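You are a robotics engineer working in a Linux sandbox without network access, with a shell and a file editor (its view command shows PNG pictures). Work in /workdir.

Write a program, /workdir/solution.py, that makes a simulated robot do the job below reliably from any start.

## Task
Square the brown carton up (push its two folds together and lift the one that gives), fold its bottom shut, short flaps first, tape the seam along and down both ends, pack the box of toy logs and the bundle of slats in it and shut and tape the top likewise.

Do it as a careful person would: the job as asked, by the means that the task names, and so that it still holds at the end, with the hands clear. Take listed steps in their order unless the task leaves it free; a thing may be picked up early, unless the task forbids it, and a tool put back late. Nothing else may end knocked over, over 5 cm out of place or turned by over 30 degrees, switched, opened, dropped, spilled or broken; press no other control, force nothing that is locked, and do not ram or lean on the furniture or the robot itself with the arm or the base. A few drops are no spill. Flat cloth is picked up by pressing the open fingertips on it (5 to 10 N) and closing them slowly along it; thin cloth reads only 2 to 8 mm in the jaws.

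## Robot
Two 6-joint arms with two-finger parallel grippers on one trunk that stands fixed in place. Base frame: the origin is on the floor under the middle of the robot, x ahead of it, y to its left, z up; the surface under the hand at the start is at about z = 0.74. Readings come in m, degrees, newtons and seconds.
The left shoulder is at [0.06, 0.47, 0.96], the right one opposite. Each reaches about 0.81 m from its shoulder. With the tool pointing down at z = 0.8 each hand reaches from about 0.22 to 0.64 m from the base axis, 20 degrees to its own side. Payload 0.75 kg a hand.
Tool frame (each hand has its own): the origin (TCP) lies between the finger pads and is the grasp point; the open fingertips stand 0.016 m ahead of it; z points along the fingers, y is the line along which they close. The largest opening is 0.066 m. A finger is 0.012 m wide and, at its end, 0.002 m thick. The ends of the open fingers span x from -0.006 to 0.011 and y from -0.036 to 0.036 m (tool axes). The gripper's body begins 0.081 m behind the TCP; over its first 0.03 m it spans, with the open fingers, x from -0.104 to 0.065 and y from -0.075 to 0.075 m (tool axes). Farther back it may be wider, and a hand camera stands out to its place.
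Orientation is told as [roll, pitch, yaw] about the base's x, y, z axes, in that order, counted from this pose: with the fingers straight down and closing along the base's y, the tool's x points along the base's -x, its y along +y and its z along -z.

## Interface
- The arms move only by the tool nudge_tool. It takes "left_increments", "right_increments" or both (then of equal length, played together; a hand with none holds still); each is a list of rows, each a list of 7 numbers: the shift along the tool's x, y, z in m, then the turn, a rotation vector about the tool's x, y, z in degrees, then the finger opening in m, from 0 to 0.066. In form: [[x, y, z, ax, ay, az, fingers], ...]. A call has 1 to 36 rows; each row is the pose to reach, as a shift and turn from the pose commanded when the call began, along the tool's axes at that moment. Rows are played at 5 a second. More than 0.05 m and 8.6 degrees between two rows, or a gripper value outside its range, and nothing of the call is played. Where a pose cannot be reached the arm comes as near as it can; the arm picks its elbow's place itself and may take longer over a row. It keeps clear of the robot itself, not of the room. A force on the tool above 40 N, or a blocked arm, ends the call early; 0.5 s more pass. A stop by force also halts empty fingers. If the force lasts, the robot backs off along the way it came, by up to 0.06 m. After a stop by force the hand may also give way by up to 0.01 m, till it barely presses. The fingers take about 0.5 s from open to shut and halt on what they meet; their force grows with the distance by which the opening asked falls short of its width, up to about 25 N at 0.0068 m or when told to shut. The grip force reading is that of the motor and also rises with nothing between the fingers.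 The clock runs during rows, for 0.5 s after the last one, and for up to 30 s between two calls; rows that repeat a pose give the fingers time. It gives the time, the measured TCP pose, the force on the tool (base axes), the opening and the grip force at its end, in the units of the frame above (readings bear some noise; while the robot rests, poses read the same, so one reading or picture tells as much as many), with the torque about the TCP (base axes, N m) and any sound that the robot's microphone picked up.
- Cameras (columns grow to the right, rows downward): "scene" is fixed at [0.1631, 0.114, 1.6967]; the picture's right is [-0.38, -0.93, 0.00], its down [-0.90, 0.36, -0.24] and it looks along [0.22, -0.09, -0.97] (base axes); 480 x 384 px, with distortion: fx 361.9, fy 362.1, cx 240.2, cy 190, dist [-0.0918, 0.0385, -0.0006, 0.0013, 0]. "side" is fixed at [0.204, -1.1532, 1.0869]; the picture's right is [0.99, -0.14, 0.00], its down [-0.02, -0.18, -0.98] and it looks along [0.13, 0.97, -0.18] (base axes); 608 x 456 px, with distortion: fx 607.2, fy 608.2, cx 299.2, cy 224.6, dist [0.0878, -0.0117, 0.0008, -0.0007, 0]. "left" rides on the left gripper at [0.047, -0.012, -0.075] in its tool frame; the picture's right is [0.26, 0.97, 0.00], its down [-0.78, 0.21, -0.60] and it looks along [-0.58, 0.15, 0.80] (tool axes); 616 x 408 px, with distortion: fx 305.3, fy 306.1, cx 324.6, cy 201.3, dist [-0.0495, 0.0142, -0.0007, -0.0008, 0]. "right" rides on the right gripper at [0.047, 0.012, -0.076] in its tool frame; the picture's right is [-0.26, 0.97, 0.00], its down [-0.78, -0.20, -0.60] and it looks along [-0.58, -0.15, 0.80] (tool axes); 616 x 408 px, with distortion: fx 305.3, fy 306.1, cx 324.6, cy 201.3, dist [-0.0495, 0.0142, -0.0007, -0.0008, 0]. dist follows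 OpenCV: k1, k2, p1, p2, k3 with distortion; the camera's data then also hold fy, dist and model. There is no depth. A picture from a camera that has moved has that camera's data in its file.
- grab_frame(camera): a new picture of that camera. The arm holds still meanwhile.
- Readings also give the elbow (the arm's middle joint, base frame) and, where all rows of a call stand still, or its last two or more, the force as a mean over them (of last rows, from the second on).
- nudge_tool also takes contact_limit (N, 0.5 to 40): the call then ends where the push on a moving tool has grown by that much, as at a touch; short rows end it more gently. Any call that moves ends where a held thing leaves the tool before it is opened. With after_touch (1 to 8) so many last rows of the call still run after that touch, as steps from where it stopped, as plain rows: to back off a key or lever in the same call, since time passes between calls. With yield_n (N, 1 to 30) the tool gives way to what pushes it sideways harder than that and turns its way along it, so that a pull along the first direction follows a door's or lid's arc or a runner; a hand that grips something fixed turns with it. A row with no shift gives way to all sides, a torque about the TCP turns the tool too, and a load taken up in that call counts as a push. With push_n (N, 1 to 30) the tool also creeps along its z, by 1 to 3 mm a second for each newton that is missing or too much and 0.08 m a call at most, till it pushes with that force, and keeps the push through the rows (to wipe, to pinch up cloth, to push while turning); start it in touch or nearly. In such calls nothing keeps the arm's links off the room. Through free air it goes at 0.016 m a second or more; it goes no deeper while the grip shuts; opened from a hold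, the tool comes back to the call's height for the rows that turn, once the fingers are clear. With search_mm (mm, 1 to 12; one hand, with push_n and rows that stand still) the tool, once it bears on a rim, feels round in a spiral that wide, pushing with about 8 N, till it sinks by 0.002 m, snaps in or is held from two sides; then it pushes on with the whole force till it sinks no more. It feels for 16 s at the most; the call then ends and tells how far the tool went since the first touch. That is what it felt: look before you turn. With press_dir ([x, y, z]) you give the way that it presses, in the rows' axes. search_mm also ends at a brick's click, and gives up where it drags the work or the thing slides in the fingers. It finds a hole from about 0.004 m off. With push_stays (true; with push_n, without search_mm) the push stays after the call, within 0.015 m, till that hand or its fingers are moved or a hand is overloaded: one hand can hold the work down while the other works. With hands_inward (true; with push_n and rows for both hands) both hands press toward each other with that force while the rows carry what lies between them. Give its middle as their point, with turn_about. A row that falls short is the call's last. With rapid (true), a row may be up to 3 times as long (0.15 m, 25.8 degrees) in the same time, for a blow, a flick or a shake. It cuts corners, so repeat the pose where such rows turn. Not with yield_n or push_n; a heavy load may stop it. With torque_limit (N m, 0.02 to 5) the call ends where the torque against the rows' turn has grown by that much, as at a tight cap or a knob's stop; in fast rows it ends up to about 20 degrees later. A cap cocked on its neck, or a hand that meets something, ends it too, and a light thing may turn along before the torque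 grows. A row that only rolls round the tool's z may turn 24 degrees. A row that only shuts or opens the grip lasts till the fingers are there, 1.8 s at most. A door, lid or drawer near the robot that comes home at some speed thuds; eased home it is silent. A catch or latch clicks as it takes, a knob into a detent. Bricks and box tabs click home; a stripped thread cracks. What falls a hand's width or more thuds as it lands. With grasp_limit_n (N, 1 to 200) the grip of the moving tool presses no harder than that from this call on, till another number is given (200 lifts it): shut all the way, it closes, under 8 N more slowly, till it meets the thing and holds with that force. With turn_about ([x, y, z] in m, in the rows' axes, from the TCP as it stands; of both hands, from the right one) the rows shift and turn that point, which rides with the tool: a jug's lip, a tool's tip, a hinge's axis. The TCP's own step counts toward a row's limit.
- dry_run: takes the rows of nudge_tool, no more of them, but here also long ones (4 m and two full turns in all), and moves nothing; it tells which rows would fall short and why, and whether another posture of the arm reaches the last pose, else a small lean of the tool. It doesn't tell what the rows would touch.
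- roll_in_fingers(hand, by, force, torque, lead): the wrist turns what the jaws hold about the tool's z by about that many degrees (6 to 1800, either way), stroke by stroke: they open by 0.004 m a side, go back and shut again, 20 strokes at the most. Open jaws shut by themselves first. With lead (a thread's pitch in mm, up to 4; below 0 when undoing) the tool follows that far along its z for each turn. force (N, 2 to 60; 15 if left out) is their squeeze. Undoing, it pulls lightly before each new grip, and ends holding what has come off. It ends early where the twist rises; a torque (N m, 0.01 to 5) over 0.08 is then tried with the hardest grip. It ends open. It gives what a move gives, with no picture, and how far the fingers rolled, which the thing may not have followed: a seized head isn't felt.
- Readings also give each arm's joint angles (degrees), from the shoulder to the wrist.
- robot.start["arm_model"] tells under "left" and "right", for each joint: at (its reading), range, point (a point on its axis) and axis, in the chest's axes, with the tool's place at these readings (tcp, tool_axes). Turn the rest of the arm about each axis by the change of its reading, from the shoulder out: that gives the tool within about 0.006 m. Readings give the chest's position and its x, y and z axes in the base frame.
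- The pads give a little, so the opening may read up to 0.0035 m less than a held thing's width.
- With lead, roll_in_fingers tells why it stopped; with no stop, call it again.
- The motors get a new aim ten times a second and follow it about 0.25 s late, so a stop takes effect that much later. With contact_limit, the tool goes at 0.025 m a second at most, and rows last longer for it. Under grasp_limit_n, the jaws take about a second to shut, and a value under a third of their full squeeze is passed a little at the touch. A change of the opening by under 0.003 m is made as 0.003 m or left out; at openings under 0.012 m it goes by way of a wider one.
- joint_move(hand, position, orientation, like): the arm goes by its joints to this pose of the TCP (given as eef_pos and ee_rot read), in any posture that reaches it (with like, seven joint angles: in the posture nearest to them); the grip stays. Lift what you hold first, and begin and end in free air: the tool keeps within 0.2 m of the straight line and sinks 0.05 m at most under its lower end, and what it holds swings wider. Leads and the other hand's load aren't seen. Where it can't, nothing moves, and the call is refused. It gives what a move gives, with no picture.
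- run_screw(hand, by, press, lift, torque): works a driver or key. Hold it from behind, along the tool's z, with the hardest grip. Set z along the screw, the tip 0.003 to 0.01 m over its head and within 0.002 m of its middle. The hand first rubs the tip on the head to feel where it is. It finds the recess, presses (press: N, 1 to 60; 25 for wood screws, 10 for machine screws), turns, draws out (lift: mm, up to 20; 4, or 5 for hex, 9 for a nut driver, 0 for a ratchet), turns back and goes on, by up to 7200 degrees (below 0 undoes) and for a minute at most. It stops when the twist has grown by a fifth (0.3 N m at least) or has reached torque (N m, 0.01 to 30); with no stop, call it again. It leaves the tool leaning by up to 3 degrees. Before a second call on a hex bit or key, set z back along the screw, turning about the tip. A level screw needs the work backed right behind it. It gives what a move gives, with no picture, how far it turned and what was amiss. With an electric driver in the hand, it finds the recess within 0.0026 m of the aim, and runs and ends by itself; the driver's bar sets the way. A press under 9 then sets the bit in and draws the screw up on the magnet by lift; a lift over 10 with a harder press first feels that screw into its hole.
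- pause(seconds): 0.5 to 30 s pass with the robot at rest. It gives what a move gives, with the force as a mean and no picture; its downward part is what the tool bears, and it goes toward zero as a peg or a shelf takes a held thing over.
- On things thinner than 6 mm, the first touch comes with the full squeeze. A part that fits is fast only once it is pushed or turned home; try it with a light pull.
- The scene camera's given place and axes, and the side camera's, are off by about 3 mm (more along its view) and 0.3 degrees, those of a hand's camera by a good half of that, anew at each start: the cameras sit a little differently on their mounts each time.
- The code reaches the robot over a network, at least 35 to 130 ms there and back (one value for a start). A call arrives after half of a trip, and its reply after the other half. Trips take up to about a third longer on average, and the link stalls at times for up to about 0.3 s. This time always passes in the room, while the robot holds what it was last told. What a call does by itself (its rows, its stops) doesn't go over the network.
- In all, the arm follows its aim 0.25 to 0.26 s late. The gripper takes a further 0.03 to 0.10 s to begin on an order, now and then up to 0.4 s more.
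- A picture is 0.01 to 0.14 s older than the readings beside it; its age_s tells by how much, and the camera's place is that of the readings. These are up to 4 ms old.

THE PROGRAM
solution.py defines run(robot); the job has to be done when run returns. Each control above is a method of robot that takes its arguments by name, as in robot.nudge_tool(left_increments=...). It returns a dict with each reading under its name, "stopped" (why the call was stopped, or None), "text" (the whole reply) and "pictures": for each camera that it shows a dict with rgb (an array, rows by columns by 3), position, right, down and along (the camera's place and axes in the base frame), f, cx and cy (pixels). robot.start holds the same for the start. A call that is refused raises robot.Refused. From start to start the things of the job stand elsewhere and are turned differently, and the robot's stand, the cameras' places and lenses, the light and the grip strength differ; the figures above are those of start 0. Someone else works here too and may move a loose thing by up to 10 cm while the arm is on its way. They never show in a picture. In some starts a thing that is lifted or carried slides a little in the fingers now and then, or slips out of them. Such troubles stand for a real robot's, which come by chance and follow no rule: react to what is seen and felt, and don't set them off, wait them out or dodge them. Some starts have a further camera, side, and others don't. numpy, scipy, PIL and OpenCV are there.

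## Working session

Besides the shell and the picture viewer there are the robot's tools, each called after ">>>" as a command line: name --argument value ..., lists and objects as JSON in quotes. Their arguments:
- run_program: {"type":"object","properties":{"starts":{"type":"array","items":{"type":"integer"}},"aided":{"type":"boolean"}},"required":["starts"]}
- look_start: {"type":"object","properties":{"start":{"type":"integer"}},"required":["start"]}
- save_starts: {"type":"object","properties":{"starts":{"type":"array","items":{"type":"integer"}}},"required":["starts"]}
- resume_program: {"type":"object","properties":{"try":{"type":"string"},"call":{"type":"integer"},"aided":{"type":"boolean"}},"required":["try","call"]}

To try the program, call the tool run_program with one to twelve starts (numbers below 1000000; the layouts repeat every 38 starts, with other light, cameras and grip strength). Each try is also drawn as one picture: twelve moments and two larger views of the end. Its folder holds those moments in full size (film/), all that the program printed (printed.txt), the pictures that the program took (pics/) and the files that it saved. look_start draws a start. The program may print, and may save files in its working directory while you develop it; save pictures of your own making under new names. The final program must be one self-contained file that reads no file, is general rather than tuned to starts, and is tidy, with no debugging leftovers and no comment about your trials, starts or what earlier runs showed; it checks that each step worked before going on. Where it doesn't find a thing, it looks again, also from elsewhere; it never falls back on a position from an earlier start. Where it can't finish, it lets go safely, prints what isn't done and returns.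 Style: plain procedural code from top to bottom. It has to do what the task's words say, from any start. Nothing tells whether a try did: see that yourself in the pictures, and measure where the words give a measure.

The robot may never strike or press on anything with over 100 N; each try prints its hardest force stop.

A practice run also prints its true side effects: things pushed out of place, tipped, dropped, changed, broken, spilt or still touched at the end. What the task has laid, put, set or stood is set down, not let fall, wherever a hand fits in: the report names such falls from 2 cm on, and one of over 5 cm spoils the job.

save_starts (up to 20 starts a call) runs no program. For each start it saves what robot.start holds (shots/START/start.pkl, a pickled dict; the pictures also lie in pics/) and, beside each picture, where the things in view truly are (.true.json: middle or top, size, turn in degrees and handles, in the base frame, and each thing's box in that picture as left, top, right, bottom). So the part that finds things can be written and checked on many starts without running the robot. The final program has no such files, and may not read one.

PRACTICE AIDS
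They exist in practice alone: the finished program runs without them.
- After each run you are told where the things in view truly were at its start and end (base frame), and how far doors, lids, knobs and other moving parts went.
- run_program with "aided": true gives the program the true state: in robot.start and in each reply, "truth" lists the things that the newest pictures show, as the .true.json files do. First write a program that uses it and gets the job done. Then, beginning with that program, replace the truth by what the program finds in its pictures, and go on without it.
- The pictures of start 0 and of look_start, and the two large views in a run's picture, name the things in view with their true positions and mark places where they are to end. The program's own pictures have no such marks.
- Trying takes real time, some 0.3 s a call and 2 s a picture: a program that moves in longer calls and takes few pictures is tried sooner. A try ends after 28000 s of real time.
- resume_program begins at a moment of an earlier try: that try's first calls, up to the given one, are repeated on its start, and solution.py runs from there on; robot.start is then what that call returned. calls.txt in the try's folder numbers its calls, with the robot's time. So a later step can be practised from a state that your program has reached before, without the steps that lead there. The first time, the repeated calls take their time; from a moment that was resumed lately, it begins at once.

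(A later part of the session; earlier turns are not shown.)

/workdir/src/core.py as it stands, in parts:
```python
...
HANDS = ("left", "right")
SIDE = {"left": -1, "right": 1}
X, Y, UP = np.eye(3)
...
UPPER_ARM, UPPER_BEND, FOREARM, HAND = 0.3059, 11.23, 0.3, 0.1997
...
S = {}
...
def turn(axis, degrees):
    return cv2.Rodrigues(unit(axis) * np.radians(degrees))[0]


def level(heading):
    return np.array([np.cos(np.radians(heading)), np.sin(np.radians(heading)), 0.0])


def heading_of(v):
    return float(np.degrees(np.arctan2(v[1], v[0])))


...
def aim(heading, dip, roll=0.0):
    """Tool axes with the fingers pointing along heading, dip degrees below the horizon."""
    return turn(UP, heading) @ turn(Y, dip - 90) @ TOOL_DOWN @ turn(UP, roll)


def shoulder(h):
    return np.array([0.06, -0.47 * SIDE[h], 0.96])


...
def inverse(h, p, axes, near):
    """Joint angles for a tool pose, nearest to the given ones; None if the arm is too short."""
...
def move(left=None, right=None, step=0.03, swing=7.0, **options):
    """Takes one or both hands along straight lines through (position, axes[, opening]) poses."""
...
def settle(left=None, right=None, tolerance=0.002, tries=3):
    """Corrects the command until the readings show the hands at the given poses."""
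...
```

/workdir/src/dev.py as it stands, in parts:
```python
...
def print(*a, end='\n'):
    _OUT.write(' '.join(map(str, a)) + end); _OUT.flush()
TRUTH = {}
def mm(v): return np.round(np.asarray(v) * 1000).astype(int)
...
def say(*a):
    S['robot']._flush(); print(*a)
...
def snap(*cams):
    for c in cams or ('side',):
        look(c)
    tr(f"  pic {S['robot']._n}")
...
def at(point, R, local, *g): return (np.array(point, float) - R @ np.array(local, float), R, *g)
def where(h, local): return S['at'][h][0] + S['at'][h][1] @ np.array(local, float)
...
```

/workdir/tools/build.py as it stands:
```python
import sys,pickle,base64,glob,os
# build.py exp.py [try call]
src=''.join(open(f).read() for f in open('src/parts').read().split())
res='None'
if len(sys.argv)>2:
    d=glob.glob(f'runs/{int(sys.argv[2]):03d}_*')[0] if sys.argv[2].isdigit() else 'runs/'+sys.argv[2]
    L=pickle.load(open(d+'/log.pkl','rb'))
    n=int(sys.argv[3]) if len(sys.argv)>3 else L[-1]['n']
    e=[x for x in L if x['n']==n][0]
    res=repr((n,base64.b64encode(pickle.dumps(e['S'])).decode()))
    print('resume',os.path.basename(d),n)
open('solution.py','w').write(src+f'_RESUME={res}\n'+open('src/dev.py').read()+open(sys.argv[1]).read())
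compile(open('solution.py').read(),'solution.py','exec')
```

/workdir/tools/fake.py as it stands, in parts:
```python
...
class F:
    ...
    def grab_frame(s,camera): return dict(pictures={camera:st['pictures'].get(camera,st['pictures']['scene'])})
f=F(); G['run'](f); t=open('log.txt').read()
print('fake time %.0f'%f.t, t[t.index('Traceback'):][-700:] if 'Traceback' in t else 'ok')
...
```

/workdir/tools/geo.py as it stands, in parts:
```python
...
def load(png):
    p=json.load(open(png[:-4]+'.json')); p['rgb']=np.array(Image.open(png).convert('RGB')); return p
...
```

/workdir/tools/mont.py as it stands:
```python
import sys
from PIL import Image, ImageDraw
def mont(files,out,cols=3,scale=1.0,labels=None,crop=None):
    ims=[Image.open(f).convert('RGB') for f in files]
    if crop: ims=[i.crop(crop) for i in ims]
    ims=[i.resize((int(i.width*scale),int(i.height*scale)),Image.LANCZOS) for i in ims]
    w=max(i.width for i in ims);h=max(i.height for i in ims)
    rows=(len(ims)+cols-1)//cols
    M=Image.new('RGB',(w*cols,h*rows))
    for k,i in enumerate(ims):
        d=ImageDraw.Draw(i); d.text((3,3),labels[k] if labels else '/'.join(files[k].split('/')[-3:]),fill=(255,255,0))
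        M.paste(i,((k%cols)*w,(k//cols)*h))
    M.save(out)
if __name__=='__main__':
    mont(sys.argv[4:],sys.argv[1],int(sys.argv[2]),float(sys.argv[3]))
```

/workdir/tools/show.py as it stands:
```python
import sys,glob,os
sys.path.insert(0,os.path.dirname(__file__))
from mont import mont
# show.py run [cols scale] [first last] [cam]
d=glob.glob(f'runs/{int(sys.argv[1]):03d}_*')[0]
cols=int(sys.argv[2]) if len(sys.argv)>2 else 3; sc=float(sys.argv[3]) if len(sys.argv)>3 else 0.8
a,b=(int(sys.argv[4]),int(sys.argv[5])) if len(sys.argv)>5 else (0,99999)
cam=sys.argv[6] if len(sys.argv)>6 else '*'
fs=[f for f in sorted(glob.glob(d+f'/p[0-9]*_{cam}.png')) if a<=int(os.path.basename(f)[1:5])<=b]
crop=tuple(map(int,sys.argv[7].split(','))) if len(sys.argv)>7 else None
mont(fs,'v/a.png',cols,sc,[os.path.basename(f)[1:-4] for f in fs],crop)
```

```bash
cd /workdir; for r in 16 17 18 19 20 21; do ls runs/0${r}_start2/p0*left.png 2>/dev/null | tr '\n' ' '; done; python3 tools/show.py 19 2 1.3 0 9999 left
```

```text
runs/018_start2/p0026_left.png runs/018_start2/p0028_left.png runs/018_start2/p0030_left.png runs/019_start2/p0034_left.png runs/019_start2/p0037_left.png runs/019_start2/p0040_left.png runs/019_start2/p0043_left.png runs/020_start2/p0073_left.png 
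```

View /workdir/v/a.png

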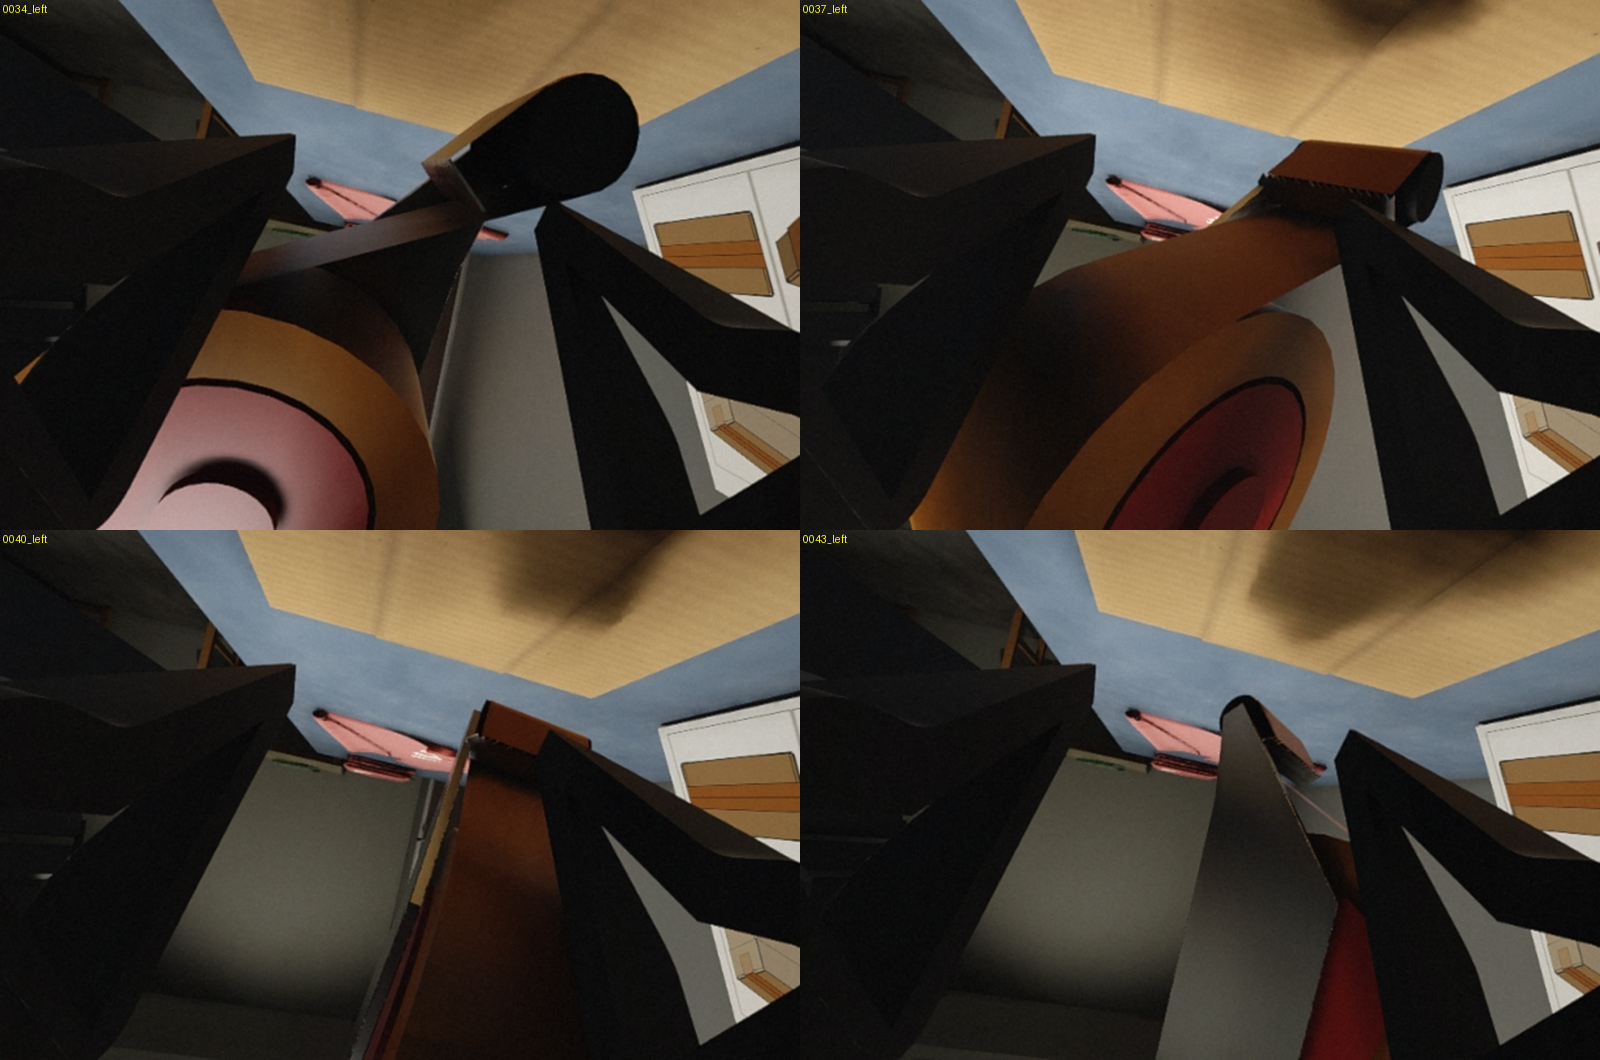

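```bash
cd /workdir; cat > exp/e26.py <<'E'
LOW=np.array([0.008,0,0.016])
c=np.array([0.415,-0.131,0.902]); yaw=113
e1,e2=level(yaw),level(yaw-90)
def hand(h,along,lat,z,w,dip=40):
    e=e1*-SIDE[h]
    return at(c+(e*along+e2*lat+UP*z)*1e-3,aim(heading_of(-e),dip),LOW,w/1000)
def experiment():
    h='right'
    move(right=[hand(h,30,-4,25,60),hand(h,40,-30,25,0),hand(h,40,-30,25,0)],step=0.012)
    move(right=hand(h,40,-30,-12,0),step=0.006); snap('side')
    h='left'
    move(left=[hand(h,30,-4,30,66),hand(h,40,-4,70,66),hand(h,50,0,100,66),hand(h,50,55,100,66),hand(h,50,55,52,66)],step=0.012); snap('side')
    for lat,z in ((62,52),(44,44),(36,20),(33,-14)):
        move(left=hand(h,60,lat-33,z,66),step=0.005); snap('side')
    move(right=[hand('right',45,-30,30,0),hand('right',150,-30,120,66)],step=0.012); snap('side','scene')
E
python3 tools/build.py exp/e26.py 30 90 && python3 tools/fake.py
```

```text
resume 030_start2 90
fake time 20 ok
right [   4.   20.   81.   51.   71. -119.] [  18.   27.   99.   58.   97. -109.]
left [ 50.  28.  73.  25.  14. -44.] [ 56.  35.  85.  35.  29. -33.]
```

>>> resume_program --try "030_start2" --call 90 --aided true

```text
start 2: the program ran to its end; ended at 140 s after 16 calls; force stops 0; side effects: order carton back is still touched; order carton left bottom is still touched; order carton front bottom is still touched; picture: runs/031_start2/film.png
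truly, at the start (base frame, m): brown carton middle [0.437, -0.01, 0.742], turned -90.0 degrees; box of toy logs middle [0.446, 0.238, 0.761], turned 2.0 degrees; brown carton inside top [0.397, -0.01, 0.813], turned -90.0 degrees; bundle of slats middle [0.542, 0.18, 0.755], turned 0.0 degrees; brown carton front bottom flap middle [0.356, -0.01, 0.742], turned to 0.0 degrees (shut 90.0, open 0.0); brown carton left bottom flap middle [0.36, 0.025, 0.748], turned to 0.0 degrees (shut 90.0, open 0.0); brown carton back bottom flap middle [0.356, -0.15, 0.751], turned to 0.0 degrees (shut 90.0, open 0.0); brown carton left wall middle [0.437, 0.025, 0.748], turned to 2.0 degrees (shut 90.0, open 0.0); brown carton back wall middle [0.437, -0.15, 0.751], turned to 178.0 degrees (shut 90.0, open 0.0); brown carton left top flap middle [0.514, 0.025, 0.748], turned to 0.0 degrees (shut 90.0, open 0.0); brown carton front top flap middle [0.518, -0.01, 0.742], turned to 0.0 degrees (shut 90.0, open 0.0); brown carton back top flap middle [0.518, -0.15, 0.751], turned to 0.0 degrees (shut 90.0, open 0.0); red tape gun middle [0.456, -0.364, 0.769], turned 0.0 degrees; carton leaflet middle [0.741, -0.08, 0.873], turned -90.0 degrees
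truly, at the end (base frame, m): brown carton middle [0.321, -0.173, 0.856], turned -64.0 degrees; box of toy logs middle [0.446, 0.238, 0.761], turned 2.0 degrees; brown carton inside top [0.385, -0.141, 0.896], turned -64.0 degrees; bundle of slats middle [0.542, 0.18, 0.755], turned 0.0 degrees; brown carton left bottom flap middle [0.354, -0.081, 0.893], turned to 97.1 degrees (shut 90.0, open 0.0); brown carton left wall middle [0.34, -0.048, 0.856], turned to 87.3 degrees (shut 90.0, open 0.0); brown carton back bottom flap middle [0.452, -0.116, 0.938], turned to 1.0 degrees (shut 90.0, open 0.0); brown carton back wall middle [0.453, -0.115, 0.856], turned to 92.7 degrees (shut 90.0, open 0.0); brown carton front bottom flap middle [0.353, -0.157, 0.901], turned to 90.1 degrees (shut 90.0, open 0.0); brown carton right bottom flap middle [0.42, -0.207, 0.898], turned to 89.8 degrees (shut 90.0, open 0.0); brown carton left top flap middle [0.34, -0.048, 0.779], turned to -0.0 degrees (shut 90.0, open 0.0); brown carton back top flap middle [0.455, -0.114, 0.775], turned to -2.7 degrees (shut 90.0, open 0.0); brown carton front top flap middle [0.327, -0.17, 0.775], turned to 9.0 degrees (shut 90.0, open 0.0); brown carton right wall middle [0.434, -0.24, 0.856], turned to 87.3 degrees (shut 90.0, open 0.0); red tape gun middle [0.467, -0.38, 0.769], turned -1.0 degrees; carton leaflet middle [0.741, -0.08, 0.873], turned -90.0 degrees
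truly, parts that move: brown carton front bottom flap turns from 90 (shut) to 0 (open) degrees: 0 at the start, -4.1 to 90.3 on the way, 90.1 at the end; brown carton left bottom flap turns from 90 (shut) to 0 (open) degrees: 0 at the start, 0 to 105.6 on the way, 97.1 at the end; brown carton back bottom flap turns from 90 (shut) to 0 (open) degrees: 0 at the start, -6.4 to 5.6 on the way, 1 at the end; brown carton left wall turns from 90 (shut) to 0 (open) degrees: 2 at the start, 2 to 88 on the way, 87.3 at the end; brown carton back wall turns from 90 (shut) to 0 (open) degrees: 178 at the start, 92 to 178 on the way, 92.7 at the end; brown carton left top flap turns from 90 (shut) to 0 (open) degrees: 0 at the start, 0 to 0 on the way, -0 at the end; brown carton front top flap turns from 90 (shut) to 0 (open) degrees: 0 at the start, -4.4 to 16.3 on the way, 9 at the end; brown carton back top flap turns from 90 (shut) to 0 (open) degrees: 0 at the start, -3.4 to 11.1 on the way, -2.7 at the end
```

```bash
cd /workdir; cat runs/031_start2/log.txt
```

```text
#91 t122 | r [406 -186 943] e[0 0 -1] a0.1 F[11 4 -2] w0.0
#92 t124 | r [409 -182 920] e[4 4 14] a2.0 F[5 2 15] w0.0
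  pic 93 fb=90 rb=90 lb=90 bb=-1 rt=-0 ft=1 lt=-0 bt=3 lw=88 | C[ 347 -157  856] y-67 t90
#94 t129 | l [445 -56 971] e[2 1 0] a0.5 F[1 -2 3] w66.1
  pic 95 rb=90 fb=90 bb=-1 lb=90 rt=-0 ft=1 bt=3 lt=-0 lw=88 | C[ 347 -157  856] y-67 t90
#96 t130 | l [419 -56 971] e[4 2 0] a0.7 F[12 -10 -1] w66.1
  pic 97 rb=90 fb=90 lb=90 bb=3 rt=-0 ft=4 bt=0 lt=-0 lw=88 | C[ 344 -158  856] y-67 t90
#98 t132 | l [407 -60 969] e[9 5 7] a1.6 F[12 -8 0] w66.1
  pic 99 rb=90 fb=90 lb=90 bb=6 rt=-0 ft=10 bt=-2 lt=-0 lw=88 | C[ 336 -162  856] y-67 t90
#100 t134 | l [400 -64 944] e[9 4 6] a1.2 F[5 0 5] w66.1
  pic 101 rb=90 fb=90 lb=90 bb=3 rt=-0 ft=16 bt=-2 lt=-0 lw=88 | C[ 327 -166  854] y-66 t89
#102 t136 | l [394 -68 913] e[5 2 8] a1.3 F[1 6 8] w65.9
  pic 103 rb=90 lb=96 fb=89 bb=1 lt=-0 rt=-0 bt=-3 ft=9 lw=87 | C[ 321 -173  856] y-64 t90
#104 t140 | r [450 -287 1039] e[1 0 1] a0.2 F[-11  0 -3] w65.9
  pic 106 lb=97 bb=1 fb=90 rb=90 lt=-0 bt=-3 ft=9 rt=-0 lw=87 | C[ 321 -173  856] y-64 t90
```

```bash
cd /workdir; cat > exp/e27.py <<'E'
LOW=np.array([0.008,0,0.016])
c=np.array([0.415,-0.131,0.902]); yaw=113
e1,e2=level(yaw),level(yaw-90)
def hand(h,along,lat,z,w,dip=40):
    e=e1*-SIDE[h]
    return at(c+(e*along+e2*lat+UP*z)*1e-3,aim(heading_of(-e),dip),LOW,w/1000)
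def finger(h,sg,which,along,lat,z,rho,w,dip=35):
    e=e1*-SIDE[h]; R0=aim(heading_of(-e),dip); s=np.sign(R0[:,1]@e2*sg)
    R=R0@turn(UP,s*rho)
    local=np.array([0.008 if which<0 else 0.002,s*which*w/2000,0.016])
    return at(c+(e*along+e2*sg*lat+UP*z)*1e-3,R,local,w/1000)
def both(sg,*ws,**k):
    return move(**{h:[finger(h,sg,*w) for w in ws] for h in HANDS},**k)
def experiment():
    move(**{h:[hand(h,30,-4,25,60),hand(h,130,-4,50,60)] for h in HANDS},step=0.012); snap('side')
    sg=1
    both(sg,(-1,130,36,40,20,66))
    both(sg,(-1,92,36,15,20,66),(-1,92,36,-24,20,66),step=0.006); snap('side')
    for rs in (((45,66),(62,66)),((70,64),(78,60)),((84,56),(90,50)),((90,40),(90,30)),((90,20),(90,14))):
        both(sg,*[(-1,92,36,-24,r,w) for r,w in rs],step=0.003,swing=3); snap('side')
    both(sg,(-1,92,36,-8,90,24),(-1,150,36,20,90,40),step=0.006); snap('side')
    both(sg,(-1,170,36,60,90,40)); snap('side','scene')
E
python3 tools/build.py exp/e27.py 30 90 && python3 tools/fake.py
```

```text
resume 030_start2 90
fake time 8 e "solution.py", line 355, in experiment
    both(sg,*[(-1,92,36,-24,r,w) for r,w in rs],step=0.003,swing=3); snap('side')
    ~~~~^^^^^^^^^^^^^^^^^^^^^^^^^^^^^^^^^^^^^^^^^^^^^^^^^^^^^^^^^^^
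  File "solution.py", line 348, in both
    return move(**{h:[finger(h,sg,*w) for w in ws] for h in HANDS},**k)
  File "solution.py", line 191, in move
    return play({h: plan_rows(h, poses[h]) for h in paths}, **options)
                    ~~~~~~~~~^^^^^^^^^^^^^
  File "solution.py", line 145, in plan_rows
    raise Unfinished(f"the {h} hand can't reach {np.round(p, 3)} {new}")
Unfinished: the right hand can't reach [ 0.491 -0.193  0.914] [  14.3501   39.825    74.6206   54.712    82.8072 -174.0538]


left [  45.   15.   92.   34.   16. -112.] [ 54.  33. 100.  79.  20. -43.]
right [   7.   28.   60.   52.   84. -133.] [  13.   46.   83.   59.   94. -114.]
```

```bash
cd /workdir; python3 - <<'E'
s=open('exp/e27.py').read()
s=s.replace("    R=R0@turn(UP,s*rho)\n","    if h=='right' and sg>0: rho,w=min(rho,50),66\n    R=R0@turn(UP,s*rho)\n")
open('exp/e27.py','w').write(s)
E
python3 tools/build.py exp/e27.py 30 90 && python3 tools/fake.py
```

```text
resume 030_start2 90
fake time 13 le "solution.py", line 356, in experiment
    both(sg,*[(-1,92,36,-24,r,w) for r,w in rs],step=0.003,swing=3); snap('side')
    ~~~~^^^^^^^^^^^^^^^^^^^^^^^^^^^^^^^^^^^^^^^^^^^^^^^^^^^^^^^^^^^
  File "solution.py", line 349, in both
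    return move(**{h:[finger(h,sg,*w) for w in ws] for h in HANDS},**k)
  File "solution.py", line 191, in move
    return play({h: plan_rows(h, poses[h]) for h in paths}, **options)
                    ~~~~~~~~~^^^^^^^^^^^^^
  File "solution.py", line 145, in plan_rows
    raise Unfinished(f"the {h} hand can't reach {np.round(p, 3)} {new}")
Unfinished: the left hand can't reach [ 0.407 -0.037  0.909] [  51.5255   30.6108   92.5708   77.6173   12.9302 -173.3283]


left [  45.   15.   90.   34.   13. -163.] [ 54.  33. 100.  79.  20. -43.]
right [   7.   28.   60.   52.   83. -164.] [  13.   46.   83.   59.   94. -114.]
```

>>> resume_program --try "030_start2" --call 90 --aided true

```text
start 2: the program ran to its end; ended at 134 s after 9 calls; force stops 0; side effects: order carton left bottom is still touched; order carton back bottom is still touched; order carton right bottom is still touched; picture: runs/032_start2/film.png
truly, at the start (base frame, m): brown carton middle [0.437, -0.01, 0.742], turned -90.0 degrees; box of toy logs middle [0.446, 0.238, 0.761], turned 2.0 degrees; brown carton inside top [0.397, -0.01, 0.813], turned -90.0 degrees; bundle of slats middle [0.542, 0.18, 0.755], turned 0.0 degrees; brown carton front bottom flap middle [0.356, -0.01, 0.742], turned to 0.0 degrees (shut 90.0, open 0.0); brown carton left bottom flap middle [0.36, 0.025, 0.748], turned to 0.0 degrees (shut 90.0, open 0.0); brown carton back bottom flap middle [0.356, -0.15, 0.751], turned to 0.0 degrees (shut 90.0, open 0.0); brown carton left wall middle [0.437, 0.025, 0.748], turned to 2.0 degrees (shut 90.0, open 0.0); brown carton back wall middle [0.437, -0.15, 0.751], turned to 178.0 degrees (shut 90.0, open 0.0); brown carton left top flap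 middle [0.514, 0.025, 0.748], turned to 0.0 degrees (shut 90.0, open 0.0); brown carton front top flap middle [0.518, -0.01, 0.742], turned to 0.0 degrees (shut 90.0, open 0.0); brown carton back top flap middle [0.518, -0.15, 0.751], turned to 0.0 degrees (shut 90.0, open 0.0); red tape gun middle [0.456, -0.364, 0.769], turned 0.0 degrees; carton leaflet middle [0.741, -0.08, 0.873], turned -90.0 degrees
truly, at the end (base frame, m): brown carton middle [0.354, -0.157, 0.856], turned -63.0 degrees; box of toy logs middle [0.446, 0.238, 0.761], turned 2.0 degrees; brown carton inside top [0.418, -0.125, 0.896], turned -63.0 degrees; bundle of slats middle [0.542, 0.18, 0.755], turned 0.0 degrees; brown carton right bottom flap middle [0.453, -0.192, 0.891], turned to 102.0 degrees (shut 90.0, open 0.0); brown carton left bottom flap middle [0.386, -0.065, 0.899], turned to 89.0 degrees (shut 90.0, open 0.0); brown carton back bottom flap middle [0.472, -0.105, 0.935], turned to 24.0 degrees (shut 90.0, open 0.0); brown carton right wall middle [0.467, -0.224, 0.856], turned to 87.2 degrees (shut 90.0, open 0.0); brown carton left wall middle [0.372, -0.032, 0.856], turned to 87.2 degrees (shut 90.0, open 0.0); brown carton back wall middle [0.485, -0.099, 0.856], turned to 92.8 degrees (shut 90.0, open 0.0); brown carton front bottom flap middle [0.376, -0.146, 0.927], turned to 45.5 degrees (shut 90.0, open 0.0); brown carton left top flap middle [0.372, -0.032, 0.779], turned to -0.0 degrees (shut 90.0, open 0.0); brown carton back top flap middle [0.484, -0.099, 0.775], turned to 1.6 degrees (shut 90.0, open 0.0); brown carton front top flap middle [0.354, -0.157, 0.775], turned to -0.2 degrees (shut 90.0, open 0.0); red tape gun middle [0.467, -0.38, 0.769], turned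 -1.0 degrees; carton leaflet middle [0.741, -0.08, 0.873], turned -90.0 degrees
truly, parts that move: brown carton front bottom flap turns from 90 (shut) to 0 (open) degrees: 0 at the start, 0 to 90.3 on the way, 45.5 at the end; brown carton left bottom flap turns from 90 (shut) to 0 (open) degrees: 0 at the start, 0 to 107.7 on the way, 89 at the end; brown carton back bottom flap turns from 90 (shut) to 0 (open) degrees: 0 at the start, -1.3 to 24 on the way, 24 at the end; brown carton left wall turns from 90 (shut) to 0 (open) degrees: 2 at the start, 2 to 88 on the way, 87.2 at the end; brown carton back wall turns from 90 (shut) to 0 (open) degrees: 178 at the start, 92 to 178 on the way, 92.8 at the end; brown carton left top flap turns from 90 (shut) to 0 (open) degrees: 0 at the start, 0 to 0 on the way, -0 at the end; brown carton front top flap turns from 90 (shut) to 0 (open) degrees: 0 at the start, -0.9 to 0.9 on the way, -0.2 at the end; brown carton back top flap turns from 90 (shut) to 0 (open) degrees: 0 at the start, 0 to 3.8 on the way, 1.6 at the end
```

```bash
cd /workdir; cat runs/032_start2/log.txt
```

```text
#91 t123 | l [358 -6 970] e[0 0 1] a0.2 F[5 -9 -1] w60.1 | r [465 -259 969] e[0 0 1] a0.3 F[-11 -2 -1] w58.3
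  pic 92 rb=84 lb=88 fb=46 bb=-1 lt=-0 ft=1 bt=2 lw=88 | C[ 355 -153  856] y-66 t90
#93 t124 | l [423 16 967] e[0 0 0] a0.2 F[-7 5 2] w64.3 | r [524 -229 967] e[-2 -1 0] a0.2 F[-14 -2 -1] w66.1
#94 t128 | l [439 -21 919] e[2 -2 17] a2.0 F[2 2 12] w63.5 | r [513 -190 919] e[2 3 16] a1.4 F[5 -1 16] w65.5
  pic 95 rb=108 lb=108 bb=-1 fb=46 lt=-0 bt=2 ft=0 lw=88 | C[ 355 -153  856] y-66 t90
#96 t132 | l [430 -33 934] e[8 1 20] a3.1 F[7 -4 2] w63.9 | r [496 -188 931] e[0 4 19] a1.7 F[8 1 8] w65.2
  pic 97 rb=102 lb=100 bb=19 fb=46 lt=-0 bt=3 ft=-1 lw=88 | C[ 357 -152  856] y-66 t90
#98 t134 | l [425 -33 937] e[12 4 24] a3.0 F[10 -4 4] w59.8 | r [496 -187 931] e[-1 4 19] a1.7 F[5 2 9] w65.3
  pic 99 rb=102 lb=89 bb=24 fb=46 lt=-0 bt=2 ft=-0 lw=87 | C[ 354 -157  856] y-63 t90
Traceback (most recent call last):
  File "solution.py", line 289, in run
    experiment()
    ~~~~~~~~~~^^
  File "solution.py", line 356, in experiment
    both(sg,*[(-1,92,36,-24,r,w) for r,w in rs],step=0.003,swing=3); snap('side')
    ~~~~^^^^^^^^^^^^^^^^^^^^^^^^^^^^^^^^^^^^^^^^^^^^^^^^^^^^^^^^^^^
  File "solution.py", line 349, in both
    return move(**{h:[finger(h,sg,*w) for w in ws] for h in HANDS},**k)
  File "solution.py", line 191, in move
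    return play({h: plan_rows(h, poses[h]) for h in paths}, **options)
                    ~~~~~~~~~^^^^^^^^^^^^^
  File "solution.py", line 145, in plan_rows
    raise Unfinished(f"the {h} hand can't reach {np.round(p, 3)} {new}")
<run_path>.Unfinished: the left hand can't reach [ 0.407 -0.037  0.909] [  51.5255   30.6108   92.5708   77.6173   12.9302 -173.3283]
```

```bash
cd /workdir; cat > exp/e28.py <<'E'
LOW=np.array([0.008,0,0.016])
c=np.array([0.415,-0.131,0.902]); yaw=113
e1,e2=level(yaw),level(yaw-90)
def hand(h,along,lat,z,w,dip=40):
    e=e1*-SIDE[h]
    return at(c+(e*along+e2*lat+UP*z)*1e-3,aim(heading_of(-e),dip),LOW,w/1000)
bias={h:np.zeros(3) for h in HANDS}
def steer(gain=0.8,**g):
    move(**{h:(p[0]+bias[h],*p[1:]) for h,p in g.items()},step=0.005)
    for h,p in g.items():
        bias[h]=bias[h]+gain*e2*(e2@(p[0]-S['at'][h][0]))
    say('    bias',[mm(bias[h]@e2) for h in HANDS])
def experiment():
    h='right'
    move(right=[hand(h,30,-4,25,60),hand(h,15,-36,25,0,55),hand(h,15,-36,25,0,55)],step=0.012)
    R=hand(h,15,-36,-18,0,55)
    move(right=R,step=0.006); steer(right=R); snap('side')
    h='left'
    move(left=[hand(h,40,-4,30,66),hand(h,50,-4,70,66),hand(h,50,0,100,66),hand(h,40,55,100,66),hand(h,20,55,60,66)],step=0.012); snap('side')
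    for th,r,al in ((0,60,20),(8,60,20),(16,60,20),(25,60,20),(35,59,20),(47,57,25),(60,52,35),(75,45,45)):
        a=np.radians(th); lat=72-r*np.sin(a)+2*np.cos(a); z=r*np.cos(a)+2*np.sin(a)-10*np.sin(a)
        steer(left=hand(h,al,lat-33,z,66),right=R); snap('side')
    bias['left']*=0.3; bias['right']*=0.3
    steer(left=hand(h,55,0,-20,66),right=R); snap('side')
    move(right=[hand('right',25,-36,30,0,55),hand('right',150,-30,120,66,55)],step=0.012); snap('side','scene')
E
python3 tools/build.py exp/e28.py 30 90 && python3 tools/fake.py
```

```text
resume 030_start2 90
fake time 25 ok
right [   9.   17.   78.   38.   62. -104.] [ 28.  23.  99.  44.  93. -98.]
left [ 51.  33.  59.  18.  14. -44.] [ 57.  40.  84.  35.  34. -25.]
```

>>> resume_program --try "030_start2" --call 90 --aided true

```text
start 2: the program ran to its end; ended at 147 s after 27 calls; force stops 0; side effects: order carton back bottom is still touched; order carton front bottom is still touched; picture: runs/033_start2/film.png
truly, at the start (base frame, m): brown carton middle [0.437, -0.01, 0.742], turned -90.0 degrees; box of toy logs middle [0.446, 0.238, 0.761], turned 2.0 degrees; brown carton inside top [0.397, -0.01, 0.813], turned -90.0 degrees; bundle of slats middle [0.542, 0.18, 0.755], turned 0.0 degrees; brown carton front bottom flap middle [0.356, -0.01, 0.742], turned to 0.0 degrees (shut 90.0, open 0.0); brown carton left bottom flap middle [0.36, 0.025, 0.748], turned to 0.0 degrees (shut 90.0, open 0.0); brown carton back bottom flap middle [0.356, -0.15, 0.751], turned to 0.0 degrees (shut 90.0, open 0.0); brown carton left wall middle [0.437, 0.025, 0.748], turned to 2.0 degrees (shut 90.0, open 0.0); brown carton back wall middle [0.437, -0.15, 0.751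], turned to 178.0 degrees (shut 90.0, open 0.0); brown carton left top flap middle [0.514, 0.025, 0.748], turned to 0.0 degrees (shut 90.0, open 0.0); brown carton front top flap middle [0.518, -0.01, 0.742], turned to 0.0 degrees (shut 90.0, open 0.0); brown carton back top flap middle [0.518, -0.15, 0.751], turned to 0.0 degrees (shut 90.0, open 0.0); red tape gun middle [0.456, -0.364, 0.769], turned 0.0 degrees; carton leaflet middle [0.741, -0.08, 0.873], turned -90.0 degrees
truly, at the end (base frame, m): brown carton middle [0.349, -0.156, 0.856], turned -67.0 degrees; box of toy logs middle [0.446, 0.238, 0.761], turned 2.0 degrees; brown carton inside top [0.415, -0.128, 0.896], turned -67.0 degrees; bundle of slats middle [0.542, 0.18, 0.755], turned 0.0 degrees; brown carton left bottom flap middle [0.387, -0.065, 0.898], turned to 90.0 degrees (shut 90.0, open 0.0); brown carton front bottom flap middle [0.381, -0.142, 0.902], turned to 90.3 degrees (shut 90.0, open 0.0); brown carton back bottom flap middle [0.45, -0.118, 0.902], turned to 90.0 degrees (shut 90.0, open 0.0); brown carton left wall middle [0.374, -0.032, 0.856], turned to 87.7 degrees (shut 90.0, open 0.0); brown carton back wall middle [0.483, -0.104, 0.856], turned to 92.3 degrees (shut 90.0, open 0.0); brown carton right bottom flap middle [0.445, -0.195, 0.898], turned to 90.0 degrees (shut 90.0, open 0.0); brown carton left top flap middle [0.374, -0.032, 0.779], turned to -0.0 degrees (shut 90.0, open 0.0); brown carton front top flap middle [0.349, -0.156, 0.775], turned to 0.1 degrees (shut 90.0, open 0.0); brown carton back top flap middle [0.48, -0.105, 0.775], turned to 4.1 degrees (shut 90.0, open 0.0); brown carton right wall middle [0.458, -0.228, 0.856], turned to 87.7 degrees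 (shut 90.0, open 0.0); red tape gun middle [0.467, -0.38, 0.769], turned -1.0 degrees; carton leaflet middle [0.741, -0.08, 0.873], turned -90.0 degrees
truly, parts that move: brown carton front bottom flap turns from 90 (shut) to 0 (open) degrees: 0 at the start, 0 to 90.3 on the way, 90.3 at the end; brown carton left bottom flap turns from 90 (shut) to 0 (open) degrees: 0 at the start, 0 to 90 on the way, 90 at the end; brown carton back bottom flap turns from 90 (shut) to 0 (open) degrees: 0 at the start, -1.3 to 90 on the way, 90 at the end; brown carton left wall turns from 90 (shut) to 0 (open) degrees: 2 at the start, 2 to 87.9 on the way, 87.7 at the end; brown carton back wall turns from 90 (shut) to 0 (open) degrees: 178 at the start, 92.1 to 178 on the way, 92.3 at the end; brown carton left top flap turns from 90 (shut) to 0 (open) degrees: 0 at the start, 0 to 0 on the way, -0 at the end; brown carton front top flap turns from 90 (shut) to 0 (open) degrees: 0 at the start, -4 to 2.3 on the way, 0.1 at the end; brown carton back top flap turns from 90 (shut) to 0 (open) degrees: 0 at the start, 0 to 8.5 on the way, 4.1 at the end
```

```bash
cd /workdir; cat runs/033_start2/log.txt | sed 's/ lt=-0//; s/ rt=-0//'
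```

```text
#91 t122 | r [389 -160 944] e[0 1 -1] a0.4 F[11 5 0] w0.0
#92 t124 | r [394 -158 921] e[6 4 19] a2.7 F[4 -3 22] w0.0
#93 t125 | r [394 -157 921] e[6 4 19] a2.6 F[4 -4 23] w0.0
    bias [np.int64(0), np.int64(-5)]
  pic 94 fb=90 lb=90 rb=90 bb=-1 ft=-4 bt=8 lw=88 | C[ 354 -154  856] y-67 t90
#95 t130 | l [455 -86 979] e[0 -1 1] a0.3 F[-8 12 -1] w66.1
  pic 96 fb=90 bb=-1 rb=90 lb=90 ft=-4 bt=8 lw=88 | C[ 354 -154  856] y-67 t90
#97 t131 | l [442 -90 980] e[0 0 1] a0.4 F[12 -13  0] w66.1 | r [389 -160 922] e[5 4 20] a2.9 F[9 3 14] w0.0
    bias [np.int64(0), np.int64(-6)]
  pic 98 fb=90 bb=-1 rb=90 lb=90 ft=0 bt=4 lw=88 | C[ 348 -156  856] y-67 t90
#99 t132 | l [438 -91 979] e[4 3 2] a0.6 F[13 -13  0] w66.1 | r [389 -160 922] e[5 4 20] a2.9 F[7 2 13] w0.0
    bias [np.int64(-4), np.int64(-6)]
  pic 100 fb=90 bb=3 rb=90 lb=90 ft=1 bt=4 lw=88 | C[ 348 -156  856] y-67 t90
#101 t133 | l [432 -93 979] e[9 5 5] a1.1 F[15 -12  1] w66.1 | r [388 -160 922] e[5 4 20] a2.8 F[5 -1 14] w0.0
    bias [np.int64(-9), np.int64(-6)]
  pic 102 fb=90 bb=8 rb=90 lb=90 ft=1 bt=3 lw=88 | C[ 347 -157  856] y-67 t90
#103 t135 | l [425 -96 977] e[15 7 8] a1.8 F[15 -11  1] w66.1 | r [387 -160 922] e[3 3 20] a2.6 F[-6 -6 12] w0.0
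    bias [np.int64(-15), np.int64(-5)]
  pic 104 fb=90 bb=14 rb=90 lb=90 ft=2 bt=2 lw=88 | C[ 346 -157  856] y-67 t90
#105 t136 | l [413 -101 973] e[16 8 11] a2.0 F[14 -9 2] w66.1 | r [387 -160 922] e[2 3 20] a2.1 F[-12 -10 18] w0.0
    bias [np.int64(-17), np.int64(-4)]
  pic 106 fb=90 bb=27 rb=90 lb=90 ft=2 bt=2 lw=88 | C[ 346 -157  856] y-67 t90
#107 t138 | l [399 -104 964] e[13 5 12] a2.2 F[14 -12  3] w66.1 | r [388 -160 922] e[2 3 20] a2.1 F[-12 -8 18] w0.0
    bias [np.int64(-15), np.int64(-3)]
  pic 108 fb=90 bb=44 rb=90 lb=90 ft=2 bt=3 lw=88 | C[ 347 -157  856] y-67 t90
#109 t139 | l [389 -99 955] e[9 1 17] a2.3 F[10 -11  4] w66.1 | r [388 -160 922] e[2 3 20] a2.1 F[-11 -8 18] w0.0
    bias [np.int64(-10), np.int64(-3)]
  pic 110 fb=90 lb=90 rb=90 bb=55 ft=1 bt=3 lw=88 | C[ 347 -156  856] y-67 t90
#111 t141 | l [390 -88 943] e[8 1 21] a2.6 F[9 -11  4] w66.1 | r [388 -159 922] e[2 3 20] a2.1 F[-8 -6 18] w0.0
    bias [np.int64(-8), np.int64(-3)]
  pic 112 fb=90 lb=90 rb=90 bb=62 ft=1 bt=3 lw=88 | C[ 348 -156  856] y-67 t90
#113 t142 | l [392 -80 921] e[4 -6 23] a2.9 F[5 -6 13] w66.1 | r [391 -158 921] e[3 3 20] a2.3 F[-9 -6 16] w0.0
    bias [np.int64(-2), np.int64(-4)]
  pic 114 fb=90 lb=90 rb=90 bb=90 ft=-1 bt=5 lw=88 | C[ 350 -155  856] y-67 t90
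#115 t147 | r [446 -284 1041] e[-1 -1 1] a0.3 F[-11 -2 -3] w65.9
  pic 117 lb=90 fb=90 bb=90 rb=90 ft=0 bt=4 lw=88 | C[ 349 -156  856] y-67 t90
```

```bash
cd /workdir; cat > exp/e29.py <<'E'
c=np.array([0.416,-0.130,0.904]); yaw=113
e1,e2=level(yaw),level(yaw-90)
def gp(s,z,lean,lat=0):
    Gw=turn(UP,yaw+90)@turn(X,lean)@np.array([[0,0,1.],[0,1,0],[-1,0,0]])
    return (c+(e1*s+UP*z+e2*lat)*1e-3+Gw@(np.array([0.036,0,-0.011])-ROLLER),Gw@aim(0,55))
def roller():
    p=where('right',aim(0,55).T@(ROLLER-np.array([0.036,0,-0.011])))-c
    t=TRUTH['red tape gun']; R=S['at']['right'][1]@aim(0,55).T
    d=R.T@(np.array(t['centre'])-np.array(t['handles'][0])); hp=R.T@(np.array(t['handles'][0])-S['at']['right'][0])
    say('    roller s,lat,z',mm([p@e1,p@e2,p[2]]),'gun d',mm(d),'h',mm(hp))
def experiment():
    t=TRUTH['red tape gun']; hp=np.array(t['handles'][0]); gy=t['yaw']
    R=aim(gy,55); p=hp+level(gy)*0.045; p[2]=0.745; p=p-0.016*R[:,2]
    move(right=[(np.array([0.42,-0.39,1.0]),aim(40,70)),(p+UP*0.15,R)]); move(right=[(p+UP*0.08,R),(p,R)],step=0.012)
    move(right=[(p,R,0.0)]*4)
    move(right=(p+UP*0.10,R),step=0.012); snap('scene'); roller()
    move(right=(np.array([0.36,-0.39,1.05]),aim(0,55)),step=0.02)
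    g=gp(-200,0,0)
    move(right=[(np.array([0.40,-0.36,1.1]),aim(10,20)@turn(UP,0)),g],step=0.02,swing=4); snap('side'); roller()
    move(right=gp(-140,-48,0),step=0.01); settle(right=gp(-140,-48,0)); snap('side','left'); roller()
E
python3 tools/build.py exp/e29.py 33 117 && cat > tools/fk.py <<'E'
E
python3 - <<'E'
exec(open('src/core.py').read())
S['offset']={h:np.zeros(6) for h in HANDS}
ROLLER=np.array([0.2325,-0.0345,0])
c=np.array([0.416,-0.130,0.904]); yaw=113
e1,e2=level(yaw),level(yaw-90)
def gp(s,z,lean,lat=0):
    Gw=turn(UP,yaw+90)@turn(X,lean)@np.array([[0,0,1.],[0,1,0],[-1,0,0]])
    return (c+(e1*s+UP*z+e2*lat)*1e-3+Gw@(np.array([0.036,0,-0.011])-ROLLER),Gw@aim(0,55))
q=np.zeros(6)
for a in ((-200,0,0),(-140,-48,0),(-120,-48,0),(-120,12,0),(-60,12,10),(0,12,20),(60,12,30),(120,12,50),(120,-45,55),(120,-45,25)):
    p,R=gp(*a); n=inverse('right',p,R,q); print(a,np.round(p,3),np.round(R[:,2],2),np.round(R[:,0],2),None if n is None else n.round(), np.linalg.norm(p-HAND*R[:,2]-shoulder('right')).round(3))
    if n is not None: q=n
E
```

```text
resume 033_start2 117
(-200, 0, 0) [ 0.518 -0.342  1.1  ] [ 0.75  0.32 -0.57] [0.53 0.22 0.82] [ 12.  -8. 107.  20.  27. 155.] 0.404
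(-140, -48, 0) [ 0.494 -0.286  1.052] [ 0.75  0.32 -0.57] [0.53 0.22 0.82] [ 23.  -7. 116.   0.  16. 180.] 0.371
(-120, -48, 0) [ 0.486 -0.268  1.052] [ 0.75  0.32 -0.57] [0.53 0.22 0.82] [ 27.  -7. 116. -11.  16. 192.] 0.372
(-120, 12, 0) [ 0.486 -0.268  1.112] [ 0.75  0.32 -0.57] [0.53 0.22 0.82] [ 27.  -9. 107.  -6.  28. 188.] 0.408
(-60, 12, 10) [ 0.45  -0.181  1.116] [ 0.79  0.23 -0.56] [0.47 0.36 0.81] [ 47.  -4. 101. -41.  39. 220.] 0.43
(0, 12, 20) [ 0.413 -0.094  1.112] [ 0.83  0.14 -0.54] [0.42 0.48 0.77] [ 62.   7.  89. -54.  55. 229.] 0.473
(60, 12, 30) [ 0.376 -0.008  1.103] [ 0.87  0.06 -0.5 ] [0.37 0.6  0.71] [ 72.  23.  68. -59.  71. 225.] 0.532
(120, 12, 50) [0.329 0.103 1.069] [ 0.93 -0.08 -0.37] [0.28 0.8  0.53] None 0.623
(120, -45, 55) [0.324 0.115 1.   ] [ 0.94 -0.11 -0.33] [0.27 0.84 0.47] None 0.621
(120, -45, 25) [0.359 0.032 1.052] [ 0.85  0.1  -0.52] [0.39 0.54 0.74] [ 75.  30.  66. -59.  68. 235.] 0.537
```

```bash
cd /workdir; python3 - <<'E'
s=open('exp/e29.py').read()
i=s.index("    move(right=(np.array([0.36,-0.39,1.05])")
s=s[:i]+'''    p=np.array([0.44,-0.39,1.08])
    move(right=(p,aim(10,55)),step=0.02)
    move(right=[(p,aim(10,55,-r)) for r in (45,90)],swing=6); snap('side'); roller()
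    move(right=[(p,aim(10,50,-135)),gp(-170,0,10)],swing=6,step=0.02); snap('side'); roller()
    move(right=gp(-140,-48,10),step=0.01); settle(right=gp(-140,-48,10)); snap('side','left'); roller()
'''
open('exp/e29.py','w').write(s)
s=open('tools/fake.py').read()
s=s.replace("f=F(); G['run'](f)","""if G['_RESUME']:
    import glob
    for d in glob.glob('/workdir/runs/%s_*'%open('/workdir/.resume').read()):
        for e in pickle.load(open(d+'/log.pkl','rb')):
            if e['n']<=G['_RESUME'][0]:
                for t in e['reply'].get('truth',[]): G['TRUTH'][t['name']]=t
f=F(); G['run'](f)""")
open('tools/fake.py','w').write(s)
s=open('tools/build.py').read()
s=s.replace("    print('resume'","    open('.resume','w').write(os.path.basename(d)[:3])\n    print('resume'")
open('tools/build.py','w').write(s)
E
python3 tools/build.py exp/e29.py 33 117 && python3 tools/fake.py
```

```text
resume 033_start2 117
fake time 11 Traceback (most recent call last):
  File "solution.py", line 289, in run
    experiment()
    ~~~~~~~~~~^^
  File "solution.py", line 351, in experiment
    move(right=(p+UP*0.10,R),step=0.012); snap('scene'); roller()
                                          ~~~~^^^^^^^^^
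  File "solution.py", line 281, in snap
    tr(f"  pic {S['robot']._n}")
    ~~^^^^^^^^^^^^^^^^^^^^^^^^^^
  File "solution.py", line 332, in tr
    o=tag+ang()
          ~~~^^
  File "solution.py", line 327, in ang
    for n in sorted(TRUTH['_new'],key=lambda n:n.split()[-2:][::-1]):
                    ~~~~~^^^^^^^^
KeyError: '_new'


right [  17.   -7.  138. -147.   12.   49.] [ 17.  24. 142. -30.  22. 169.]
```

```bash
cd /workdir; sed -i "s/^    import glob$/    import glob; G['TRUTH']['_new']=[]/" tools/fake.py; python3 tools/fake.py
```

```text
fake time 27 ok
right [  11.  -16.  107. -147.   12. -166.] [ 32.  24. 142.   2.  51. 169.]
```

>>> resume_program --try "033_start2" --call 117 --aided true

```text
start 2: the program ran to its end; ended at 174 s after 16 calls; force stops 0; side effects: order carton back bottom is still touched; order carton front bottom is still touched; tape gun is still touched; picture: runs/034_start2/film.png
truly, at the start (base frame, m): brown carton middle [0.437, -0.01, 0.742], turned -90.0 degrees; box of toy logs middle [0.446, 0.238, 0.761], turned 2.0 degrees; brown carton inside top [0.397, -0.01, 0.813], turned -90.0 degrees; bundle of slats middle [0.542, 0.18, 0.755], turned 0.0 degrees; brown carton front bottom flap middle [0.356, -0.01, 0.742], turned to 0.0 degrees (shut 90.0, open 0.0); brown carton left bottom flap middle [0.36, 0.025, 0.748], turned to 0.0 degrees (shut 90.0, open 0.0); brown carton back bottom flap middle [0.356, -0.15, 0.751], turned to 0.0 degrees (shut 90.0, open 0.0); brown carton left wall middle [0.437, 0.025, 0.748], turned to 2.0 degrees (shut 90.0, open 0.0); brown carton back wall middle [0.437, -0.15, 0.751], turned to 178.0 degrees (shut 90.0, open 0.0); brown carton left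 top flap middle [0.514, 0.025, 0.748], turned to 0.0 degrees (shut 90.0, open 0.0); brown carton front top flap middle [0.518, -0.01, 0.742], turned to 0.0 degrees (shut 90.0, open 0.0); brown carton back top flap middle [0.518, -0.15, 0.751], turned to 0.0 degrees (shut 90.0, open 0.0); red tape gun middle [0.456, -0.364, 0.769], turned 0.0 degrees; carton leaflet middle [0.741, -0.08, 0.873], turned -90.0 degrees
truly, at the end (base frame, m): brown carton middle [0.348, -0.156, 0.856], turned -67.0 degrees; box of toy logs middle [0.446, 0.238, 0.761], turned 2.0 degrees; brown carton inside top [0.414, -0.128, 0.896], turned -67.0 degrees; bundle of slats middle [0.542, 0.18, 0.755], turned 0.0 degrees; brown carton left bottom flap middle [0.386, -0.065, 0.898], turned to 90.0 degrees (shut 90.0, open 0.0); brown carton front bottom flap middle [0.381, -0.142, 0.902], turned to 90.3 degrees (shut 90.0, open 0.0); brown carton back bottom flap middle [0.45, -0.118, 0.902], turned to 90.1 degrees (shut 90.0, open 0.0); brown carton left wall middle [0.374, -0.032, 0.856], turned to 87.7 degrees (shut 90.0, open 0.0); red tape gun middle [0.485, -0.278, 1.006], turned -66.0 degrees; brown carton back wall middle [0.483, -0.104, 0.856], turned to 92.3 degrees (shut 90.0, open 0.0); brown carton right bottom flap middle [0.445, -0.195, 0.898], turned to 90.0 degrees (shut 90.0, open 0.0); brown carton left top flap middle [0.374, -0.032, 0.779], turned to -0.0 degrees (shut 90.0, open 0.0); brown carton back top flap middle [0.48, -0.105, 0.775], turned to 3.8 degrees (shut 90.0, open 0.0); brown carton front top flap middle [0.348, -0.156, 0.775], turned to 0.2 degrees (shut 90.0, open 0.0); brown carton right wall middle [0.457, -0.228, 0.856], turned to 87.7 degrees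 (shut 90.0, open 0.0); brown carton right top flap middle [0.457, -0.229, 0.779], turned to -0.0 degrees (shut 90.0, open 0.0)
truly, parts that move: brown carton front bottom flap turns from 90 (shut) to 0 (open) degrees: 0 at the start, 0 to 90.3 on the way, 90.3 at the end; brown carton left bottom flap turns from 90 (shut) to 0 (open) degrees: 0 at the start, 0 to 90 on the way, 90 at the end; brown carton back bottom flap turns from 90 (shut) to 0 (open) degrees: 0 at the start, -1.3 to 90.1 on the way, 90.1 at the end; brown carton left wall turns from 90 (shut) to 0 (open) degrees: 2 at the start, 2 to 87.9 on the way, 87.7 at the end; brown carton back wall turns from 90 (shut) to 0 (open) degrees: 178 at the start, 92.1 to 178 on the way, 92.3 at the end; brown carton left top flap turns from 90 (shut) to 0 (open) degrees: 0 at the start, 0 to 0 on the way, -0 at the end; brown carton front top flap turns from 90 (shut) to 0 (open) degrees: 0 at the start, -4 to 2.3 on the way, 0.2 at the end; brown carton back top flap turns from 90 (shut) to 0 (open) degrees: 0 at the start, 0 to 8.5 on the way, 3.8 at the end
```

```bash
cd /workdir; cat runs/034_start2/log.txt | sed 's/ lt=-0//; s/ rt=-0//'; python3 tools/show.py 34 3 0.8
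```

```text
#118 t151 | r [409 -398 908] e[1 -1 0] a0.4 F[1 0 4] w65.9
#119 t154 | r [410 -397 759] e[1 1 1] a0.3 F[-5 -1 5] w65.9
#120 t156 | r [411 -397 759] e[2 1 0] a0.4 F[-5 -1 6] w21.6
#121 t159 | r [405 -397 852] e[-3 0 -6] a1.4 F[0 -1 -7] w21.6
  pic 122 lb=90 fb=90 bb=90 rb=90 ft=0 bt=4 lw=88 | C[ 348 -156  856] y-67 t90 | G[ 462 -377  861] y0 t1
    roller s,lat,z [-352   52  -45] gun d [94 18  0] h [-38   3  11]
#123 t162 | r [440 -392 1072] e[0 -2 -8] a1.2 F[-3 0 -9] w21.6
#124 t165 | r [441 -391 1075] e[1 -1 -5] a1.1 F[-2 0 -5] w21.6
  pic 125 lb=90 fb=90 bb=90 rb=90 ft=0 bt=4 lw=88 | C[ 348 -156  856] y-67 t90 | G[ 432 -338 1046] y79 t48
    roller s,lat,z [-107   42  103] gun d [93 18 -1] h [-35  -2  12]
#126 t170 | r [492 -283 1098] e[-1 -1 -5] a1.0 F[-8 -4 -6] w21.6
  pic 127 lb=90 fb=90 bb=90 rb=90 bt=4 ft=0 lw=88 | C[ 348 -156  856] y-67 t90 | G[ 494 -306 1049] y-70 t90
    roller s,lat,z [-169   -4   -5] gun d [93 18  0] h [-41  -5   6]
#128 t172 | r [479 -254 1051] e[-1 0 -5] a1.0 F[1 0 0] w21.6
#129 t172 | r [481 -254 1052] e[-1 1 -7] a1.2 F[0 -1 -8] w21.6
#130 t173 | r [481 -255 1054] e[-1 0 -9] a1.2 F[0  0 -10] w21.6
#131 t174 | r [481 -254 1056] e[0 0 -9] a1.3 F[3 1 -7] w21.6
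  pic 133 lb=90 fb=90 bb=90 rb=90 bt=4 ft=0 lw=88 | C[ 348 -156  856] y-67 t90 | G[ 485 -278 1006] y-66 t90
    roller s,lat,z [-141    0  -48] gun d [93 19 -1] h [-40  -5   6]
```

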